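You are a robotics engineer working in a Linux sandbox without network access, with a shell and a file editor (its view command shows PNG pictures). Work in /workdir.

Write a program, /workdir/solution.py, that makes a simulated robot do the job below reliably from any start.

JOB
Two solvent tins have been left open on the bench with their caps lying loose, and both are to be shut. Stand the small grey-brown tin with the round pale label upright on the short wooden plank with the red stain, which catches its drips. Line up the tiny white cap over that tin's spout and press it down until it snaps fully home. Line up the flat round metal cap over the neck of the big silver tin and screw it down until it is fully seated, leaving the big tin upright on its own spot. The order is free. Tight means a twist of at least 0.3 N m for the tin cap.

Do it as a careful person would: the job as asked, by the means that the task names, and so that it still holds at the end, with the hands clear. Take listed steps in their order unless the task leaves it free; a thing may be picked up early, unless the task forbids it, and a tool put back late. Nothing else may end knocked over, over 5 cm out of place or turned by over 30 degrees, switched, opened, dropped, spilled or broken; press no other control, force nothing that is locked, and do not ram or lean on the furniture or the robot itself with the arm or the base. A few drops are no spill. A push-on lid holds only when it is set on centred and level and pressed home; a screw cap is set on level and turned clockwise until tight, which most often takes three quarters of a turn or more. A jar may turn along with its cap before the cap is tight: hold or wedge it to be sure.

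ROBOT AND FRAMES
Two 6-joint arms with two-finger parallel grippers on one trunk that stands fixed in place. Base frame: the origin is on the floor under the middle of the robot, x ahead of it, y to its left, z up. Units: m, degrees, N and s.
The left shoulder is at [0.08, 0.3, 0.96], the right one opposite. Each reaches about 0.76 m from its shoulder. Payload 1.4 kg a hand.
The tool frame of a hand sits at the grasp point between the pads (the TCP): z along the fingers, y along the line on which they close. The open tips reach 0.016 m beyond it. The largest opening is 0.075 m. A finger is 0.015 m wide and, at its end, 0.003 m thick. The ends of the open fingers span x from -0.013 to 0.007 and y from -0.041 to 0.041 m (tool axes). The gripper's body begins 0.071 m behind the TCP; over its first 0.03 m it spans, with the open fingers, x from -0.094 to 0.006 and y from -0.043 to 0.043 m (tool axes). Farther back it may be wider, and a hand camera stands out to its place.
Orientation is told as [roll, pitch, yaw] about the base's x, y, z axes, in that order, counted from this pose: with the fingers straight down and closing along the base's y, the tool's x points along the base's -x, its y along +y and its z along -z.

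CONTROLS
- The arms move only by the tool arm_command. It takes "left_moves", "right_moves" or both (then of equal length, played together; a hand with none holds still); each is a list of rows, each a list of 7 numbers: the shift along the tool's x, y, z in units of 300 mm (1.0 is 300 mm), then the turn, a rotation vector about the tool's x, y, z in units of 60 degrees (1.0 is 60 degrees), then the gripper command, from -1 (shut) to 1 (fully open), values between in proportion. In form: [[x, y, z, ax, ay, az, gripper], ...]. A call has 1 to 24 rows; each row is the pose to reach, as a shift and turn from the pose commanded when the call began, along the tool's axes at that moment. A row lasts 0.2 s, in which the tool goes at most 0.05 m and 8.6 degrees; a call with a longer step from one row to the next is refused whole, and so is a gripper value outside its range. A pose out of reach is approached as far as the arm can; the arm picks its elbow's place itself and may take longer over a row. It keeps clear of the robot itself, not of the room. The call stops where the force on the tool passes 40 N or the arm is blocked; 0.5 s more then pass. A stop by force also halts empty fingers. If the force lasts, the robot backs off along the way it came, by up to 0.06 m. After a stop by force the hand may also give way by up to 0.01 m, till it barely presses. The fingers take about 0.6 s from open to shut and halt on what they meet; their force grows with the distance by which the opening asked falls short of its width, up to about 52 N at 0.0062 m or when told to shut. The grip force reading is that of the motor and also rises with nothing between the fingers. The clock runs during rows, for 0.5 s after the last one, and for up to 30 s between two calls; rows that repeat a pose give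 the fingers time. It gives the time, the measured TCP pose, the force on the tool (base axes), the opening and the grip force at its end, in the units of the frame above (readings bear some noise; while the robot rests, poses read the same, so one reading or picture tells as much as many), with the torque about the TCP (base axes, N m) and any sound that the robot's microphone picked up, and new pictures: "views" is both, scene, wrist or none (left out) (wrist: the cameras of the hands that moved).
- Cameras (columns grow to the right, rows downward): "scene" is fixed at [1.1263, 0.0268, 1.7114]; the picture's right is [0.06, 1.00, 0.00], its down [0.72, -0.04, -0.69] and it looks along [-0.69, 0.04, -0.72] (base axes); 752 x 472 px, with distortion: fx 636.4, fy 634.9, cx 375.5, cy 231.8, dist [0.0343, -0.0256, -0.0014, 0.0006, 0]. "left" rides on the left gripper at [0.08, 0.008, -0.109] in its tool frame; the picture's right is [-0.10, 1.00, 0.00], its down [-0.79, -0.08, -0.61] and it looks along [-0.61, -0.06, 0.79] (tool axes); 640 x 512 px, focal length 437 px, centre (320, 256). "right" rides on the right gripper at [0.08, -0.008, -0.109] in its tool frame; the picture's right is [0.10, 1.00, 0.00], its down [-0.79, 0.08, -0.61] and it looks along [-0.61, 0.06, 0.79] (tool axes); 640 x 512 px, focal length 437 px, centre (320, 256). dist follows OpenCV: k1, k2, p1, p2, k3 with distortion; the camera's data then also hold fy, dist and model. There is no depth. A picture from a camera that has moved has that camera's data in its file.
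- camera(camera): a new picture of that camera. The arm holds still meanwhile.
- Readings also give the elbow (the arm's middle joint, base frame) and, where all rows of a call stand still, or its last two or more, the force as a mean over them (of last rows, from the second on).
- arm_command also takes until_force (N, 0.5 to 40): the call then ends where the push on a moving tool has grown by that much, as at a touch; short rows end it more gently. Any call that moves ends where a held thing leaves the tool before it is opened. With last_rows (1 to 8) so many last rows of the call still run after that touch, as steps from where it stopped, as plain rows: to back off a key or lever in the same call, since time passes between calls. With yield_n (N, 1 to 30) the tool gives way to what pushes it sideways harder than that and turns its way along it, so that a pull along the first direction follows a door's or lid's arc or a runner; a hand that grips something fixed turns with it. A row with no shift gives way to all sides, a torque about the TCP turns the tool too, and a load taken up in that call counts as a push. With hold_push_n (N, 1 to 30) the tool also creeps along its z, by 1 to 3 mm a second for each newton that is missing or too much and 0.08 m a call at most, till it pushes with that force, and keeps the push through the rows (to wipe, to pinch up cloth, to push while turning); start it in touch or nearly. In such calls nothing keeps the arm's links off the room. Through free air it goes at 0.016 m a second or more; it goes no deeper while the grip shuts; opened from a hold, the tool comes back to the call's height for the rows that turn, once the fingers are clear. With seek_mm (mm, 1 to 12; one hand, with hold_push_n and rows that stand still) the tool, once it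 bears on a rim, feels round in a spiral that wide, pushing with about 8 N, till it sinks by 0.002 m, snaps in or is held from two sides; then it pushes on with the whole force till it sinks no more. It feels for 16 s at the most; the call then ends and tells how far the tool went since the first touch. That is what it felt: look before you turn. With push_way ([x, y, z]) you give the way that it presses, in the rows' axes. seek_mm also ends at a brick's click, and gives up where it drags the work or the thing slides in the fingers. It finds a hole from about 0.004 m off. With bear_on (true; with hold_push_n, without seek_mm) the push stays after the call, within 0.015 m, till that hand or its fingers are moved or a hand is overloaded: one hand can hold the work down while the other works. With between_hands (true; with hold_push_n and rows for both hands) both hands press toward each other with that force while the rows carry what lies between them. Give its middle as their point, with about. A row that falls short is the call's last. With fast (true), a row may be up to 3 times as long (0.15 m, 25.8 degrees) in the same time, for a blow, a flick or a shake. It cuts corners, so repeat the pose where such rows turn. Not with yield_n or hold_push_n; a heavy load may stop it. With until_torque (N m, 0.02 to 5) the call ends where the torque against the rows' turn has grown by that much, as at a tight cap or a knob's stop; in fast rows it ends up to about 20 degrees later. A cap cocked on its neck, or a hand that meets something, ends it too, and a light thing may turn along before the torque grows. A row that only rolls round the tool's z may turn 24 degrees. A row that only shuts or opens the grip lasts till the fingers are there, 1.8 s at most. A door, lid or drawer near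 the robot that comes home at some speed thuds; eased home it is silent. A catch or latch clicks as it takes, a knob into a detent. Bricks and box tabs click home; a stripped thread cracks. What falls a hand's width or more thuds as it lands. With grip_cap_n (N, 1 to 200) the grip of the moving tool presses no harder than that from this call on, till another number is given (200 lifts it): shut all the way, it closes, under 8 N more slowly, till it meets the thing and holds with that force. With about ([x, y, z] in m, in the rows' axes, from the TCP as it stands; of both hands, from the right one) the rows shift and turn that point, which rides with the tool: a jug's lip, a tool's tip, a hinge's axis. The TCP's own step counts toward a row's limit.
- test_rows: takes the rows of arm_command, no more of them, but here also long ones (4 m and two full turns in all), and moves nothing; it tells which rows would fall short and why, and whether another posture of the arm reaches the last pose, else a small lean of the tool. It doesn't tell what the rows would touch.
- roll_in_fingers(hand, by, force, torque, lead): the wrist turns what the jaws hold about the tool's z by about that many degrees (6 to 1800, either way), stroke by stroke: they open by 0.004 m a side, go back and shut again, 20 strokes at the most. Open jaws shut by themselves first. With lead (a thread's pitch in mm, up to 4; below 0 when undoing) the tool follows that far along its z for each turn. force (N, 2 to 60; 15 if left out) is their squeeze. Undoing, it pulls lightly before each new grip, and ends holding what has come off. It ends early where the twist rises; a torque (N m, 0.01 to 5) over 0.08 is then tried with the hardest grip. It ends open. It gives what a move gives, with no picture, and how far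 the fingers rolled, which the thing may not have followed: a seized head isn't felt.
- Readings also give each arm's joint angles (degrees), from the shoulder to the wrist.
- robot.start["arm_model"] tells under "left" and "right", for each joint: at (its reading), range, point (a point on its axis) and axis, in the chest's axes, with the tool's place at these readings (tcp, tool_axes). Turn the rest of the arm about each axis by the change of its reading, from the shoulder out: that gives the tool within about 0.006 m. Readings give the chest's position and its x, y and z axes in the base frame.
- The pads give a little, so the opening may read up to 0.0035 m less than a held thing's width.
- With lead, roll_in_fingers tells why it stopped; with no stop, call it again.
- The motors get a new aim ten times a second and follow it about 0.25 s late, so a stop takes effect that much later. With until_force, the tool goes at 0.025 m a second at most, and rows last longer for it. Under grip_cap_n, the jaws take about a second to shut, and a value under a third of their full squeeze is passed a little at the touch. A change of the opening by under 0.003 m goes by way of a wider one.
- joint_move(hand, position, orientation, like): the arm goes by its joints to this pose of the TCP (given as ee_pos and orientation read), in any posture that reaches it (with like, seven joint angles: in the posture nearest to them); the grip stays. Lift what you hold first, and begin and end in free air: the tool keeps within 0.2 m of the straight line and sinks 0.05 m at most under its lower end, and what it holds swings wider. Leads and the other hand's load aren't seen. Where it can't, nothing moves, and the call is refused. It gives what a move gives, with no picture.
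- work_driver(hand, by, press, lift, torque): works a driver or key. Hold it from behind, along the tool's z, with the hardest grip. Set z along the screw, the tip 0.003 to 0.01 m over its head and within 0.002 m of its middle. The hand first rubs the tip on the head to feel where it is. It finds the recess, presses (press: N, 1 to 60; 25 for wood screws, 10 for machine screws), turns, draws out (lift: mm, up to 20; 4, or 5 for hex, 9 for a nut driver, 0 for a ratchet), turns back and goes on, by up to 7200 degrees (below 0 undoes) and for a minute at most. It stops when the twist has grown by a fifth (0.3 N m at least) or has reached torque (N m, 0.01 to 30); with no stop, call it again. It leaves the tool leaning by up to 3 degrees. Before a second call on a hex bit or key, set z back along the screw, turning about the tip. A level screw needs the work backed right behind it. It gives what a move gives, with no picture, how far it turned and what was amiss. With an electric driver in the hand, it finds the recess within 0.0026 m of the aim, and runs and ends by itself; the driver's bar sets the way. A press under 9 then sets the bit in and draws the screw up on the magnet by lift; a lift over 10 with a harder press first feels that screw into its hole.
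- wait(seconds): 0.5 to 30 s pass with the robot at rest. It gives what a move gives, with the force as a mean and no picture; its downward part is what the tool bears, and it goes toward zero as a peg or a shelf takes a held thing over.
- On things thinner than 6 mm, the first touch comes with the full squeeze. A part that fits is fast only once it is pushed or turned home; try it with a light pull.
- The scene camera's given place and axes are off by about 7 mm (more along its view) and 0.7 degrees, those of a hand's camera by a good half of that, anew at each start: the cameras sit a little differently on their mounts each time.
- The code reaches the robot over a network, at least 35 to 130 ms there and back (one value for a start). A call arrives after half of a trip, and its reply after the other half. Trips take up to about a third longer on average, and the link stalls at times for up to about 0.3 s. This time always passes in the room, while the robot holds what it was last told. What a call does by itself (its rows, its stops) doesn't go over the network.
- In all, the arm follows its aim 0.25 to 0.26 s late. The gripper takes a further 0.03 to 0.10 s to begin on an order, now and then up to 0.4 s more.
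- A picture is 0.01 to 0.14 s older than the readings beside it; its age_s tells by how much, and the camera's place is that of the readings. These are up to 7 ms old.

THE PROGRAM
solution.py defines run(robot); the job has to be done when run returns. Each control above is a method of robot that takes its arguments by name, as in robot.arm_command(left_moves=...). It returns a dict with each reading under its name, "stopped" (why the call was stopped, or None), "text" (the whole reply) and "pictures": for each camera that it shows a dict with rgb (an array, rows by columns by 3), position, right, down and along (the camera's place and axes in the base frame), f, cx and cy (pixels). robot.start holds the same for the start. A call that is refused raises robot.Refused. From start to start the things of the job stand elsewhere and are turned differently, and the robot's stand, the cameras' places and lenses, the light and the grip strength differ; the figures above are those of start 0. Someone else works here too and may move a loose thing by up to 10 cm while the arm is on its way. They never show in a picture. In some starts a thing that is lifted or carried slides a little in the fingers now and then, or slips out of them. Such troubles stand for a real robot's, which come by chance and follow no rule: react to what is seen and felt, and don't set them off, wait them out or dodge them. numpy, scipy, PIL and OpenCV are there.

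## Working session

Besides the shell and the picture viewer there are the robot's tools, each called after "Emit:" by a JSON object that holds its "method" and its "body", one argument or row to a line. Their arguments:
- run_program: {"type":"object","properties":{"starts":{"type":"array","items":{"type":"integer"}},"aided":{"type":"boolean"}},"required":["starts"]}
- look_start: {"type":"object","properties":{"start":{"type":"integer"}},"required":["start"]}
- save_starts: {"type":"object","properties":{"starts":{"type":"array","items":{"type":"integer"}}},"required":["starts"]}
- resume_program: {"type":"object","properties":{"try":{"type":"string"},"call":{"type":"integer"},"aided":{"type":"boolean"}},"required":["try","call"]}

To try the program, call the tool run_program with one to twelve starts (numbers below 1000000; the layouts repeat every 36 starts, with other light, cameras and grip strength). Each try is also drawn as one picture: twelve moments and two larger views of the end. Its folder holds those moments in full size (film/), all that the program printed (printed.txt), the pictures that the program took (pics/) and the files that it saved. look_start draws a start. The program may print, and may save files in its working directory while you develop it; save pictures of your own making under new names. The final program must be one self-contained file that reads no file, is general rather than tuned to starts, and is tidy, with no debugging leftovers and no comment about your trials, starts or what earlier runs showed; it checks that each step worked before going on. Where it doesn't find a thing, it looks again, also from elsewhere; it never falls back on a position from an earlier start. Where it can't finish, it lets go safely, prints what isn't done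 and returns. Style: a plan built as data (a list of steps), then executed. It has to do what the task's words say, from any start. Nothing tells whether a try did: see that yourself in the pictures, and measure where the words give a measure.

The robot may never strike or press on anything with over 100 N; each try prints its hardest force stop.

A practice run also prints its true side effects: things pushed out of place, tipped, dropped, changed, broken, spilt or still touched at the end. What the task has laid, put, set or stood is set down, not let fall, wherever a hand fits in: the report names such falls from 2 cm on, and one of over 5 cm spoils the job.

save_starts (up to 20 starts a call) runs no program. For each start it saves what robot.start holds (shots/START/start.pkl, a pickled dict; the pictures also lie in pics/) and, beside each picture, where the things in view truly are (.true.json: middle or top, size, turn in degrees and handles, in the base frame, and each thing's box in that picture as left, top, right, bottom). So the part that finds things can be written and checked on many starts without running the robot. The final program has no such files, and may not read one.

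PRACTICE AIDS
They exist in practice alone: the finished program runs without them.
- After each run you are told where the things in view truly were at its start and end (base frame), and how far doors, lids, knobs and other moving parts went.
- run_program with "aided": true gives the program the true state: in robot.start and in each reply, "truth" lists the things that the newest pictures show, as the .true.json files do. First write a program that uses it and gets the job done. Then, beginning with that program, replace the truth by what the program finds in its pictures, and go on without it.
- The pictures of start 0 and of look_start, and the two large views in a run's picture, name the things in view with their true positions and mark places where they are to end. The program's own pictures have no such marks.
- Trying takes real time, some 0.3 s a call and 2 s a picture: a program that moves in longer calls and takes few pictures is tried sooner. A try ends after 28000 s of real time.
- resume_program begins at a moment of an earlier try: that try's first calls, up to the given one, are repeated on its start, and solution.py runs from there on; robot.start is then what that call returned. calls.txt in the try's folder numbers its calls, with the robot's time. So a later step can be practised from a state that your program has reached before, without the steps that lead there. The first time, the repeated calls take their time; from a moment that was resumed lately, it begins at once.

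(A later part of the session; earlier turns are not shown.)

```bash
cd /workdir; ls; cat env.sh; cat mk.sh; wc -l src/* dev/*
```

```text
__pycache__
dev
env.sh
mk.sh
pics
runs
shots
solution.py
src
start0
survey.py
export MALLOC_TRIM_THRESHOLD_=2000000000 MALLOC_MMAP_THRESHOLD_=2000000000 OMP_NUM_THREADS=1
#!/bin/bash
cd /workdir; cat src/[a-w]_*.py dev/d.py "$@" > solution.py; python3 -m py_compile solution.py
  119 src/a_geom.py
  198 src/b_calib.py
   62 src/c_view.py
  113 src/d_shapes.py
   81 src/d_things.py
  162 src/e_arm.py
   29 src/f_survey.py
   70 dev/ba.py
   42 dev/base.py
    7 dev/calall.py
    9 dev/crops.py
   50 dev/d.py
   27 dev/e1.py
   21 dev/e10.py
   23 dev/e2.py
   22 dev/e3.py
   19 dev/e4.py
    3 dev/e5.py
    7 dev/e6.py
   13 dev/e7.py
   12 dev/e8.py
   24 dev/e9.py
   31 dev/lib.py
    8 dev/mont.py
   24 dev/reach.py
   45 dev/rob.py
   16 dev/t1.py
   10 dev/t10.py
    4 dev/t11.py
   10 dev/t12.py
   18 dev/t13.py
    9 dev/t14.py
    8 dev/t15.py
    4 dev/t16.py
   10 dev/t17.py
   31 dev/t18.py
    7 dev/t19.py
   14 dev/t2.py
   35 dev/t3.py
   14 dev/t4.py
   14 dev/t5.py
   33 dev/t6.py
   14 dev/t7.py
   17 dev/t8.py
   55 dev/t9.py
   35 dev/viz.py
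 1579 total
```

```bash
cd /workdir; cat src/a_geom.py src/b_calib.py
```

```text
import cv2
import numpy as np
from scipy.linalg import block_diag
from scipy.sparse import coo_matrix
from scipy.sparse.csgraph import connected_components
from scipy.spatial.transform import Rotation

# ---------------------------------------------------------------- geometry

UP = np.array([0.0, 0.0, 1.0])
FINGERS_DOWN = np.diag([-1.0, 1.0, -1.0])


def turn(vector):
    """Rotation matrix of a rotation vector in radians."""
    return cv2.Rodrigues(np.asarray(vector, float))[0]


def turn_of(rotation):
    """Rotation vector, in degrees, of a rotation matrix."""
    return Rotation.from_matrix(rotation).as_rotvec(degrees=True)


def rx(degrees):
    return turn([np.radians(degrees), 0, 0])


def ry(degrees):
    return turn([0, np.radians(degrees), 0])


def rz(degrees):
    return turn([0, 0, np.radians(degrees)])


def aim(yaw, pitch, roll=0.0):
    """Tool axes with the fingers raised by `pitch` from straight down, toward the bearing `yaw`."""
    return rz(yaw) @ ry(-pitch) @ FINGERS_DOWN @ rz(roll)


def heading(yaw):
    return rz(yaw)[:, 0]


def bearing(vector):
    return float(np.degrees(np.arctan2(vector[1], vector[0])))


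def wrap(angle, period=360.0):
    return (angle + period / 2) % period - period / 2


def unit(vectors):
    return vectors / np.maximum(np.linalg.norm(vectors, axis=-1, keepdims=True), 1e-12)


def skew(v):
    return np.cross(np.eye(3), v[..., None, :])


# ---------------------------------------------------------------- arm kinematics

SIDE = {"left": 1, "right": -1}
UPPER_ARM, FOREARM, FOREARM_BEND, WRIST = 0.264, 0.2522, 13.76, 0.0743
TCP_FROM_WRIST = np.array([0.044, 0.0, 0.166])
JOINT_LOW = np.array([-120, -85, 27, -85, -84, -114])
JOINT_HIGH = np.array([120, 112, 172, 86, 84, 114])


def arm_root(hand):
    return np.array([0.06, 0.3 * SIDE[hand], 0.96])


def forward(hand, q):
    """TCP place, tool axes, joint points and joint axes for six joint angles in degrees."""
    swing, pitch = rz(q[0]), q[1] + q[2] + q[3]
    links = [[0, 0, 0], [0.02, 0, 0], UPPER_ARM * ry(q[1])[:, 2],
             FOREARM * ry(q[1] + q[2] - FOREARM_BEND)[:, 2], WRIST * ry(pitch)[:, 2], [0, 0, 0]]
    points = arm_root(hand) + np.cumsum(links, axis=0) @ swing.T
    wrist = swing @ ry(pitch - 180)
    axes = wrist @ rx(q[4]) @ FINGERS_DOWN @ rz(q[5])
    joint_axes = np.array([UP, swing[:, 1], swing[:, 1], swing[:, 1], wrist[:, 0], axes[:, 2]])
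    return points[5] + axes @ TCP_FROM_WRIST, axes, points, joint_axes


def inverse(hand, place, axes):
    """The elbow-up joint angles for a tool pose; out of reach they lie beyond the joints' ranges."""
    wrist = np.asarray(place) - axes @ TCP_FROM_WRIST - arm_root(hand)
    swing = bearing(wrist)
    local = rz(-swing) @ axes
    side = np.degrees(np.arcsin(np.clip(local[1, 2], -1, 1)))
    pitch = wrap(np.degrees(np.arctan2(local[0, 2], local[2, 2])) - 120) + 120
    out = np.hypot(wrist[0], wrist[1]) - 0.02 - WRIST * np.sin(np.radians(pitch))
    up = wrist[2] - WRIST * np.cos(np.radians(pitch))
    cosine = (out ** 2 + up ** 2 - UPPER_ARM ** 2 - FOREARM ** 2) / (2 * UPPER_ARM * FOREARM)
    bend = np.arccos(np.clip(cosine, -1, 1))
    shoulder = np.degrees(np.arctan2(out, up) - np.arctan2(FOREARM * np.sin(bend), UPPER_ARM + FOREARM * cosine))
    elbow = np.degrees(bend) + FOREARM_BEND
    roll = bearing(((ry(pitch - 180) @ rx(side) @ FINGERS_DOWN).T @ local)[:, 0])
    return np.array([swing, shoulder, elbow, pitch - shoulder - elbow, side, roll])


def margin(q):
    """Degrees left to the nearest end of a joint's range."""
    return float(min((q - JOINT_LOW).min(), (JOINT_HIGH - q).min()))


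def jacobian(hand, q, point):
    """Shift of a point on the hand and turn of the hand for a radian at each joint (6 x 6)."""
    _, _, points, axes = forward(hand, q)
    return np.vstack([np.cross(axes, point - points).T, axes.T])


def gravity_torques(hand, q):
    _, tool, points, axes = forward(hand, q)
    masses = [(1, 1.5, (points[1] + points[2]) / 2), (2, 1.0, (points[2] + points[3]) / 2),
              (3, 0.8, points[4]), (5, 0.7, points[4] + 0.06 * tool[:, 2])]
    return np.array([sum(axes[j] @ np.cross(at - points[j], -9.8 * mass * UP)
                         for link, mass, at in masses if link >= j) for j in range(6)])


# ---------------------------------------------------------------- self-calibration

CAMERA_PLACE = {"left": np.array([0.080, 0.0076, -0.109]), "right": np.array([0.0805, -0.008, -0.109])}
CAMERA_AXES = {hand: Rotation.from_matrix(np.array([[-0.10 * s, 1.0, 0.0], [-0.787, -0.079 * s, -0.612],
                                                    [-0.609, -0.061 * s, 0.790]]).T).as_matrix()
               for hand, s in SIDE.items()}
FLEX = np.array([0.0, 0.043, 0.04, 0.25, 0.85, 0.0])  # degrees per N m of the arm's own weight
BACKLASH = np.array([0.14, 0.02, 0.01, 0.01, 0.07, 0.04])
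# Expected size of each unknown of an arm: joint offsets (degrees), the camera's shift (mm) and turn (degrees),
# the root's shift (mm) and lean (degrees).
ERROR_SPREAD = np.r_[1.0, 0.5, 0.6, 2.5, 2.0, 2.5, [3.0] * 3, [0.3] * 3, 8.0, 8.0, 4.0, 0.5, 0.5]
JITTER = np.array([0.0003] * 3 + [0.0008] * 3)  # what is left over in a single picture (m, radians)
BENCH_REGION = ((0.35, 0.85), (-0.55, 0.55))


class Calibration:
    """Errors of the joint readings and camera mounts, found from how the room shifts between pictures."""

    def __init__(self):
        self.errors = {hand: np.zeros(len(ERROR_SPREAD)) for hand in SIDE}
        self.bench = None
        self.landmarks = np.zeros((0, 3))
        self.descriptors = np.zeros((0, 128), np.float32)

    def joint_error(self, hand, q, slack):
        return self.errors[hand][:6] + FLEX * gravity_torques(hand, q) - BACKLASH * slack

    def mount(self, hand):
        errors = self.errors[hand]
        return CAMERA_PLACE[hand] + errors[6:9] / 1000, turn(np.radians(errors[9:12])) @ CAMERA_AXES[hand]

    def root(self, hand):
        errors = self.errors[hand]
        return arm_root(hand) + errors[12:15] / 1000, turn(np.radians([*errors[15:], 0]))

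    def true_pose(self, hand, q, slack):
        place, axes = forward(hand, q + self.joint_error(hand, q, slack))[:2]
        root, lean = self.root(hand)
        return root + lean @ (place - arm_root(hand)), lean @ axes

    def joints_for(self, hand, pose, slack=0.0):
        """What the joints read when the tool truly has this pose."""
        root, lean = self.root(hand)
        q = inverse(hand, arm_root(hand) + (pose[0] - root) @ lean, lean.T @ pose[1])
        return q - self.joint_error(hand, q, slack)

    def place_view(self, view, nudge=np.zeros(6)):
        """Set the camera and tool poses of a picture; returns how they change with the arm's unknowns."""
        place, axes = self.true_pose(view.hand, view.q, view.slack)
        offset, mount_axes = self.mount(view.hand)
        view.eye = place + axes @ offset + nudge[:3]
        view.tool_axes = turn(nudge[3:]) @ axes
        view.axes = view.tool_axes @ mount_axes
        view.tcp = view.eye - view.tool_axes @ offset
        by_lean = np.vstack([-skew(view.eye - arm_root(view.hand)), np.eye(3)])[:, :2]
        return np.hstack([np.radians(jacobian(view.hand, view.q + self.errors[view.hand][:6], view.eye)),
                          block_diag(axes / 1000, np.radians(axes)), np.eye(6, 3) / 1000, np.radians(by_lean)])

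    def fit(self, views):
        """Bundle adjustment over all the pictures, with the bench top held level."""
        seen_in, track, rays, descriptors = match_views(views)
        count, each = len(views), len(ERROR_SPREAD)
        if len(track) < 30 * count:
            return False
        spread = np.r_[ERROR_SPREAD, ERROR_SPREAD, np.tile(JITTER, count), 0.02]
        unknowns = np.zeros(len(spread))
        points, level = None, None
        for step in range(16):
            self.errors = {"left": unknowns[:each], "right": unknowns[each:2 * each]}
            chain = np.hstack([np.zeros((6 * count, 2 * each)), np.eye(6 * count), np.zeros((6 * count, 1))])
            for i, view in enumerate(views):
                first = 0 if view.hand == "left" else each
                chain[6 * i:6 * i + 6, first:first + each] = self.place_view(view, unknowns[2 * each + 6 * i:][:6])
            eyes = np.array([view.eye for view in views])[seen_in]
            axes = np.array([view.axes for view in views])[seen_in]
            if step in (0, 3, 6):
                points = triangulate(eyes, np.einsum("nij,nj->ni", axes, np.c_[rays, np.ones(len(rays))]), track)
            miss, by_point, by_camera = reproject(points[track], eyes, axes, rays)
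            weight = 4 / (1 + (miss ** 2).sum(1) / max(0.7, 30 * 0.5 ** step) ** 2)
            by_unknown = by_camera @ chain.reshape(count, 6, -1)[seen_in]
            gather = coo_matrix((weight, (track, np.arange(len(track))))).tocsr()
            turned = by_point.transpose(0, 2, 1)
            own = (gather @ (turned @ by_point).reshape(-1, 9)).reshape(-1, 3, 3) + 10 * np.eye(3)
            pull = gather @ np.einsum("nij,nj->ni", turned, miss)
            cross = (gather @ (turned @ by_unknown).reshape(len(track), -1)).reshape(len(points), 3, -1)
            flat = (by_unknown * np.sqrt(weight)[:, None, None]).reshape(-1, len(spread))
            normal = flat.T @ flat + np.diag(spread ** -2)
            slope = flat.T @ (miss * np.sqrt(weight)[:, None]).ravel() + unknowns / spread ** 2
            if step >= 9:
                near = in_region(points, BENCH_REGION)
                level = densest(points[near, 2]) if level is None else level
                height = points[:, 2] - level - unknowns[-1]
                hold = near / 0.002 ** 2 / (1 + (height / 0.0015) ** 2) ** 2
                own[:, 2, 2] += hold
                pull[:, 2] += hold * height
                cross[:, 2, -1] -= hold
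                normal[-1, -1] += hold.sum()
                slope[-1] -= hold @ height
            own = np.linalg.inv(own)
            reduced = (own @ cross).reshape(-1, len(spread))
            change = -np.linalg.solve(normal - cross.reshape(-1, len(spread)).T @ reduced,
                                      slope - reduced.T @ pull.ravel())
            unknowns = unknowns + change
            points = points - np.einsum("nij,nj->ni", own, pull + cross @ change)
        good = np.linalg.norm(miss, axis=1) < 1.0
        good &= (np.bincount(track, good)[track] >= 3) & (np.trace(own, axis1=1, axis2=2)[track] < 0.01 ** 2)
        for view in views:
            view.mask_fingers(self.mount(view.hand))
        self.bench = level + unknowns[-1]
        self.landmarks, self.descriptors = points[track[good]], descriptors[good]
        return good.sum() > 20 * count

    def register(self, view):
        """Place a new picture by the joint readings, then trim its pose to the landmarks that it shows."""
        self.place_view(view)
        view.mask_fingers(self.mount(view.hand))
        if not len(self.landmarks):
            return
        rays, descriptors = view.features()
        pixels, depth = view.project(self.landmarks)
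        visible = np.where((depth > 0.08) & view.shows(pixels))[0]
        if len(visible) < 20 or len(rays) < 20:
            return
        likeness = descriptors @ self.descriptors[visible].T
        best = visible[likeness.argmax(1)]
        sure = (likeness.max(1) > 0.9) & (np.linalg.norm(pixels[best] - view.centre - rays * view.f, axis=1) < 12)
        points, rays, nudge = self.landmarks[best[sure]], rays[sure], np.zeros(6)
        spread = JITTER * [2, 2, 2, 3, 3, 3]
        for scale in (6, 3, 1.5, 1, 1) if len(points) >= 12 else ():
            miss, _, by_camera = reproject(points, view.eye[None], view.axes[None], rays)
            weight = 1 / (1 + (miss ** 2).sum(1) / scale ** 2) ** 2
            normal = np.einsum("n,nij,nik->jk", weight, by_camera, by_camera) + np.diag(spread ** -2)
            nudge -= np.linalg.solve(normal, np.einsum("n,nij,ni->j", weight, by_camera, miss) + nudge / spread ** 2)
            self.place_view(view, nudge)


def in_region(points, region):
    (x0, x1), (y0, y1) = region
    return (points[:, 0] > x0) & (points[:, 0] < x1) & (points[:, 1] > y0) & (points[:, 1] < y1)


def densest(values, width=0.004):
    values = np.sort(values)
    start = np.argmax(np.searchsorted(values, values + width) - np.arange(len(values)))
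    return values[start] + width / 2


def triangulate(eyes, directions, track):
    directions = unit(directions)
    across = np.eye(3) - directions[:, :, None] * directions[:, None, :]
    normal, right = np.zeros((track.max() + 1, 3, 3)), np.zeros((track.max() + 1, 3, 1))
    np.add.at(normal, track, across)
    np.add.at(right, track, across @ eyes[:, :, None])
    return np.linalg.solve(normal + 1e-9 * np.eye(3), right)[:, :, 0]


def reproject(points, eyes, axes, rays, focal=437.0):
    """Pixel error of each sighting, and its change with the point and with the camera's shift and turn."""
    sight = points - eyes
    local = (sight[:, None, :] @ axes)[:, 0]
    depth = np.maximum(local[:, 2:], 0.05)
    lens = np.concatenate([np.tile(np.eye(2), (len(local), 1, 1)), -(local[:, :2] / depth)[:, :, None]], axis=2)
    by_point = (focal / depth)[:, :, None] * lens @ axes.transpose(0, 2, 1)
    return (local[:, :2] / depth - rays) * focal, by_point, np.concatenate([-by_point, by_point @ skew(sight)], axis=2)


def match_views(views):
    """Features seen in three or more pictures: picture number, track number, ray and descriptor of each sighting."""
    features = [view.features() for view in views]
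    first = np.cumsum([0] + [len(rays) for rays, _ in features])
    links = [np.zeros((0, 2), int)]
    for i, (rays, descriptors) in enumerate(features):
        for j, (other_rays, other_descriptors) in enumerate(features[:i]):
            if views[i].axes[:, 2] @ views[j].axes[:, 2] < 0.45 or min(len(rays), len(other_rays)) < 20:
                continue
            likeness = descriptors @ other_descriptors.T
            rows, best = np.arange(len(rays)), likeness.argmax(1)
            top = likeness[rows, best]
            mutual = likeness.max(0)[best] <= top
            likeness[rows, best] = 0
            sure = np.where(mutual & (1 - top < 0.64 * (1 - likeness.max(1))))[0]
            if len(sure) < 15:
                continue
            agree = cv2.findEssentialMat(rays[sure], other_rays[best[sure]], np.eye(3),
                                         cv2.USAC_FAST, 0.999, 1 / views[i].f)[1]
            if agree is not None and np.count_nonzero(agree) >= 15:
                sure = sure[agree.ravel() > 0]
                links.append(np.c_[first[i] + sure, first[j] + best[sure]])
    links = np.vstack(links)
    label = connected_components(coo_matrix((np.ones(len(links)), links.T), (first[-1],) * 2), False)[1]
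    seen_in = np.repeat(np.arange(len(views)), np.diff(first))
    sightings = np.bincount(label)
    pictures = np.bincount(np.unique(np.c_[label, seen_in], axis=0)[:, 0])
    keep = ((sightings >= 3) & (sightings == pictures))[label]
    return (seen_in[keep], np.unique(label[keep], return_inverse=True)[1],
            np.vstack([rays for rays, _ in features])[keep], np.vstack([d for _, d in features])[keep])
```

```bash
cd /workdir; cat src/c_view.py src/d_shapes.py src/d_things.py
```

```text
# ---------------------------------------------------------------- pictures

# Cross-sections of a finger in the tool frame: z, the span in x, the thickness.
FINGER_SECTIONS = [(0.0165, -0.012, 0.005, 0.003), (-0.015, -0.036, 0.007, 0.009), (-0.065, -0.09, 0.007, 0.03)]
FINGER = [np.array([[x, y, z] for z, back, front, thick in FINGER_SECTIONS[k:k + 2]
                    for x in (back, front) for y in (-0.0003, thick)]) for k in (0, 1)]
GRIPPER_BODY = np.array([[x, y, z] for x in (-0.095, 0.007) for y in (-0.06, 0.06) for z in (-0.064, -0.08)])
TIP = np.array([0.0065, 0.0, 0.0145])  # the corner of the fingertips that is lowest when they are pitched


class View:
    """A picture of a hand's camera with the readings that place it."""

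    def __init__(self, hand, picture, q, slack, opening):
        self.hand, self.q, self.slack, self.opening = hand, q, slack, opening
        self.rgb = np.ascontiguousarray(picture["rgb"], np.uint8)
        self.f = picture["f"]
        self.centre = np.array([picture["cx"], picture["cy"]]) - 0.5
        self.eye = self.axes = self.tcp = self.tool_axes = self.free = None
        self._features = self._slopes = None

    def mask_fingers(self, mount):
        """Mark the pixels that the own gripper leaves free."""
        self.free = np.ones(self.rgb.shape[:2], np.uint8)
        fingers = [(part + [0, self.opening / 2, 0]) * [1, side, 1] for part in FINGER for side in (-1, 1)]
        for part in fingers + [GRIPPER_BODY]:
            local = (part - mount[0]) @ mount[1]
            cv2.fillConvexPoly(self.free, cv2.convexHull(np.int32(local[:, :2] / local[:, 2:] * self.f + self.centre)), 0)

    def project(self, points):
        local = (points - self.eye) @ self.axes
        return local[..., :2] / np.maximum(local[..., 2:], 1e-3) * self.f + self.centre, local[..., 2]

    def shows(self, pixels):
        height, width = self.free.shape
        return (pixels[..., 0] > 2) & (pixels[..., 0] < width - 3) & (pixels[..., 1] > 2) & (pixels[..., 1] < height - 3)

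    def features(self):
        if self._features is None:
            grey = cv2.cvtColor(self.rgb, cv2.COLOR_RGB2GRAY)
            clear = cv2.erode(self.free, np.ones((25, 25), np.uint8))
            spots, descriptors = cv2.SIFT_create(1400, contrastThreshold=0.02).detectAndCompute(grey, clear)
            if descriptors is None:
                descriptors = np.zeros((0, 128), np.float32)
            rays = (np.array([spot.pt for spot in spots]).reshape(-1, 2) - 0.25 - self.centre) / self.f
            self._features = rays, np.sqrt(descriptors / np.maximum(descriptors.sum(1, keepdims=True), 1))
        return self._features

    def clear(self, pixels):
        """Whether pixels lie in the picture and beside the own fingers."""
        inside = self.shows(pixels)
        columns, rows = np.int32(pixels * inside[..., None]).T
        return inside & (self.free[rows, columns].T > 0)

    def slopes(self):
        """Change of each colour per pixel, to the right and downward."""
        if self._slopes is None:
            smooth = cv2.GaussianBlur(np.float32(self.rgb), (0, 0), 0.6)
            self._slopes = np.dstack([cv2.Scharr(smooth, -1, dx, 1 - dx) / 32 for dx in (1, 0)])
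        return self._slopes


# ---------------------------------------------------------------- shapes

class Box:
    def __init__(self, length, width, bottom, top):
        self.top, self.middle = top, np.array([0, 0, (bottom + top) / 2])
        self.half = np.array([length, width, top - bottom]) / 2
        samples = [(np.roll([run, a, b], axis), np.eye(3)[axis]) for axis in range(3) for a in (-1, 1) for b in (-1, 1)
                   for run in np.linspace(-0.85, 0.85, min(int(self.half[axis] / 0.004), 12))]
        self.points = self.middle + self.half * np.array([point for point, _ in samples])
        self.tangents = np.array([tangent for _, tangent in samples])

    def depth(self, points):
        """How far points lie inside."""
        return (self.half - np.abs(points - self.middle)).min(-1)

    def edges(self, eye):
        return self.points, self.tangents


class Round:
    def __init__(self, diameter, bottom, top, offset=0.0):
        self.top, self.middle = top, np.array([offset, 0, (bottom + top) / 2])
        self.radius, self.half_height = diameter / 2, (top - bottom) / 2

    def depth(self, points):
        local = points - self.middle
        return np.minimum(self.radius - np.hypot(local[..., 0], local[..., 1]), self.half_height - np.abs(local[..., 2]))

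    def edges(self, eye):
        to_eye = eye - self.middle
        graze = np.arccos(self.radius / np.hypot(*to_eye[:2]))
        angles = np.radians(bearing(to_eye)) + np.r_[np.tile(np.arange(0.5, 20) * np.pi / 10, 2), np.repeat([-graze, graze], 6)]
        heights = np.r_[np.repeat([-1, 1], 20), np.tile(np.linspace(-0.7, 0.7, 6), 2)]
        points = np.c_[self.radius * np.cos(angles), self.radius * np.sin(angles), self.half_height * heights]
        tangents = np.c_[-np.sin(angles), np.cos(angles), 0 * angles]
        tangents[40:] = UP
        return self.middle + points, tangents


class Thing:
    """Solid parts, placed by the middle of their foot and three axes."""

    def __init__(self, name, parts, place=np.zeros(3), axes=np.eye(3)):
        self.name, self.parts, self.place, self.axes = name, parts, np.array(place, float), axes

    def at(self, place, axes=None):
        return Thing(self.name, self.parts, place, self.axes if axes is None else axes)

    def point(self, local):
        return self.place + np.asarray(local) @ self.axes.T

    def depth(self, points):
        local = (points - self.place) @ self.axes
        return np.max([part.depth(local) for part in self.parts], axis=0)

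    def hides(self, points, eye, steps=0.0007 * 2.0 ** np.arange(8)):
        return (self.depth(points[:, None] + unit(eye - points)[:, None] * steps[:, None]) > 0.0001).any(1)

    def outline(self, eye):
        """Points and directions of the edges that can be seen from a place."""
        edges = [part.edges((eye - self.place) @ self.axes) for part in self.parts]
        points = self.point(np.vstack([points for points, _ in edges]))
        seen = ~self.hides(points, eye)
        return points[seen], np.vstack([tangents for _, tangents in edges])[seen] @ self.axes.T


def edge_table(view, points, tangents, reach):
    """For edge points in clear view: the points, their shift in pixels for a metre of movement,
    and how much the picture looks like an edge at each pixel across them."""
    pixels, depth = view.project(points)
    clear = view.clear(pixels) & (depth > 0.05)
    points, pixels, depth = points[clear], pixels[clear], depth[clear]
    if not len(points):
        return points, points, np.zeros((0, 2 * reach + 1))
    along = unit(view.project(points + 0.001 * tangents[clear])[0] - pixels)
    across = along[:, ::-1] * [1, -1]
    grid = np.float32(pixels[:, None] + across[:, None] * np.arange(-reach, reach + 1)[:, None])
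    slope = cv2.remap(view.slopes(), grid, None, cv2.INTER_LINEAR).reshape(len(points), -1, 2, 3)
    square = [(np.einsum("nk,nmkc->nmc", way, slope) ** 2).sum(-1) for way in (across, along)]
    rate = np.c_[across * view.f, -((pixels - view.centre) * across).sum(1)] / depth[:, None] @ view.axes.T
    return points, rate, np.sqrt(np.maximum(square[0] - 2 * square[1], 0))


def fit_pose(thing, views, freedom, reaches=(6, 4, 2, 2), spread=None):
    """Move a thing so that its outline lies on the edges in the pictures.
    `freedom` has a row for each way it may move: a shift, then a turn about its foot."""
    freedom = np.asarray(freedom, float)
    gone = np.zeros(len(freedom))
    prior = np.diag(np.broadcast_to(0.02 if spread is None else spread, len(freedom)) ** -2.0)
    for reach in reaches:
        rates, tables = [], []
        for view in views:
            points, rate, table = edge_table(view, *thing.outline(view.eye), reach + 1)
            rates.append(np.c_[rate, np.cross(points - thing.place, rate)] @ freedom.T)
            tables.append(table)
        rate, table = np.vstack(rates), np.vstack(tables)
        before, middle, after = table[:, :-2], table[:, 1:-1], table[:, 2:]
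        offsets = np.arange(-reach, reach + 1) + np.clip((after - before) / (2 * (2 * middle - before - after) + 1e-6), -1, 1)
        strength = (middle >= before) * (middle > after) * middle ** 2 / (middle ** 2 + 12 ** 2)
        change = np.zeros(len(freedom))
        for width in np.geomspace(reach, reach / 2.5, 6):
            miss = offsets - (rate @ change)[:, None]
            weight = strength * np.exp(-0.5 * (miss / width) ** 2)
            weight /= weight.sum(1, keepdims=True) + 0.3
            normal = (rate * weight.sum(1)[:, None]).T @ rate + prior
            change = np.linalg.solve(normal, rate.T @ (weight * offsets).sum(1) - prior @ gone)
        gone += change
        move = change @ freedom
        thing = thing.at(thing.place + move[:3], turn(move[3:]) @ thing.axes)
    thing.support = float(weight.sum() / max(len(weight), 20))
    return thing


# ---------------------------------------------------------------- the things of the job

# Each tin's own x runs along its broad side; the big tin's neck lies toward +x.
BIG_TOP, NECK_TOP, NECK_OFFSET, NECK_WIDTH = 0.176, 0.186, 0.027, 0.022
SMALL_TOP, SPOUT_TOP, SPOUT_WIDTH = 0.112, 0.125, 0.0075
PLANK_TOP = 0.02
THINGS = {thing.name: thing for thing in [
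    Thing("big tin", [Box(0.095, 0.052, BIG_TOP - 0.003, BIG_TOP), Box(0.089, 0.047, 0.003, BIG_TOP - 0.002),
                      Box(0.095, 0.052, 0, 0.003), Round(NECK_WIDTH, BIG_TOP, NECK_TOP, NECK_OFFSET)]),
    Thing("small tin", [Box(0.046, 0.029, SMALL_TOP - 0.003, SMALL_TOP), Box(0.043, 0.025, 0, SMALL_TOP - 0.003),
                        Round(SPOUT_WIDTH, SMALL_TOP, SPOUT_TOP)]),
    Thing("plank", [Box(0.16, 0.07, 0, PLANK_TOP)]),
    Thing("metal cap", [Round(0.031, 0, 0.0115)]),
    Thing("white cap", [Round(0.013, 0, 0.016)])]}
SLIDE = np.eye(6)[[0, 1, 2]]
SLIDE_AND_SPIN = np.vstack([SLIDE, [0, 0, 0, 0, 0, 10]])
CELL = 0.0015


def edge_plan(views, height, region):
    """Seen from above, the directions of the edges that all pictures agree on at one height."""
    (x0, x1), (y0, y1) = region
    size = int((x1 - x0) / CELL), int((y1 - y0) / CELL)
    total, count = np.zeros(size[::-1] + (2,), np.float32), np.ones(size[::-1], np.float32)
    for view in views:
        lens = np.array([[view.f, 0, view.centre[0]], [0, view.f, view.centre[1]], [0, 0, 1]])
        warp = lens @ view.axes.T @ np.c_[[CELL, 0, 0], [0, CELL, 0], [x0, y0, height] - view.eye]
        if view.eye[2] < height + 0.04:
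            continue
        plan = cv2.warpPerspective(cv2.GaussianBlur(view.rgb, (0, 0), 0.7), warp, size, flags=cv2.WARP_INVERSE_MAP | cv2.INTER_LINEAR)
        seen = cv2.erode(cv2.warpPerspective(view.free, warp, size, flags=cv2.WARP_INVERSE_MAP), np.ones((5, 5)))
        seen *= np.add.outer(warp[2, 1] * np.arange(size[1]), warp[2, 0] * np.arange(size[0])) + warp[2, 2] > 0.05
        dx, dy = (cv2.Scharr(plan, cv2.CV_32F, k, 1 - k, scale=1 / 32) for k in (1, 0))
        xx, yy, xy = (cv2.transform(product, np.ones((1, 3))) for product in (dx * dx, dy * dy, dx * dy))
        total += cv2.merge([xx - yy, 2 * xy]) * (seen / (xx + yy + 8 ** 2))[..., None]
        count += seen
    return total / count[..., None]


def top_outline(part, yaw):
    """The rim of a part's top face as pairs of an edge direction and the points that have it."""
    if isinstance(part, Round):
        return [(angle, part.radius * np.array([heading(angle), -heading(angle)])) for angle in range(0, 180, 15)]
    ends = np.array([[side, run, 0] for side in (-1, 1) for run in np.linspace(-0.9, 0.9, 10)])
    return [(yaw, ends * part.half @ rz(yaw).T), (yaw + 90, ends[:, [1, 0, 2]] * part.half @ rz(yaw).T)]


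def candidates(thing, views, foot, region, count):
    """The places where the top face of a thing standing at the height `foot` matches best."""
    part, pad = thing.parts[0], 64
    plan = cv2.GaussianBlur(edge_plan(views, foot + part.top, region), (0, 0), 0.7)
    rows, columns = plan.shape[:2]
    plan = cv2.copyMakeBorder(plan, pad, pad, pad, pad, cv2.BORDER_CONSTANT)
    best, best_yaw = np.full((rows, columns), -1, np.float32), np.zeros((rows, columns))
    for yaw in [0] if isinstance(part, Round) else np.arange(0, 180, 180 / int(part.half[0] / 0.002 + 10)):
        outline, score = top_outline(part, yaw), np.zeros((rows, columns), np.float32)
        for angle, points in outline:
            layer = cv2.transform(plan, heading(2 * angle)[None, :2] / len(outline) / len(points))
            for column, row in np.int32(np.round(points[:, :2] / CELL)) + pad:
                score += layer[row:row + rows, column:column + columns]
        best_yaw[score > best] = yaw
        best = np.maximum(best, score)
    found = []
    for _ in range(count):
        _, score, _, (column, row) = cv2.minMaxLoc(best)
        found.append(thing.at([region[0][0] + column * CELL, region[1][0] + row * CELL, foot], rz(best_yaw[row, column])))
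        found[-1].score = score
        cv2.circle(best, (column, row), 8, -1, -1)
    return found


def locate(name, views, foot, region):
    """The best fit of a thing standing at the height `foot` within a region."""
    thing = THINGS[name]
    guesses = candidates(thing, views, foot, region, 4)
    if name == "big tin":
        guesses += [guess.at(guess.place, rz(180) @ guess.axes) for guess in guesses]
    freedom = SLIDE if isinstance(thing.parts[0], Round) else SLIDE_AND_SPIN
    return max((fit_pose(guess, views, freedom, spread=0.005) for guess in guesses), key=lambda fit: fit.support)
```

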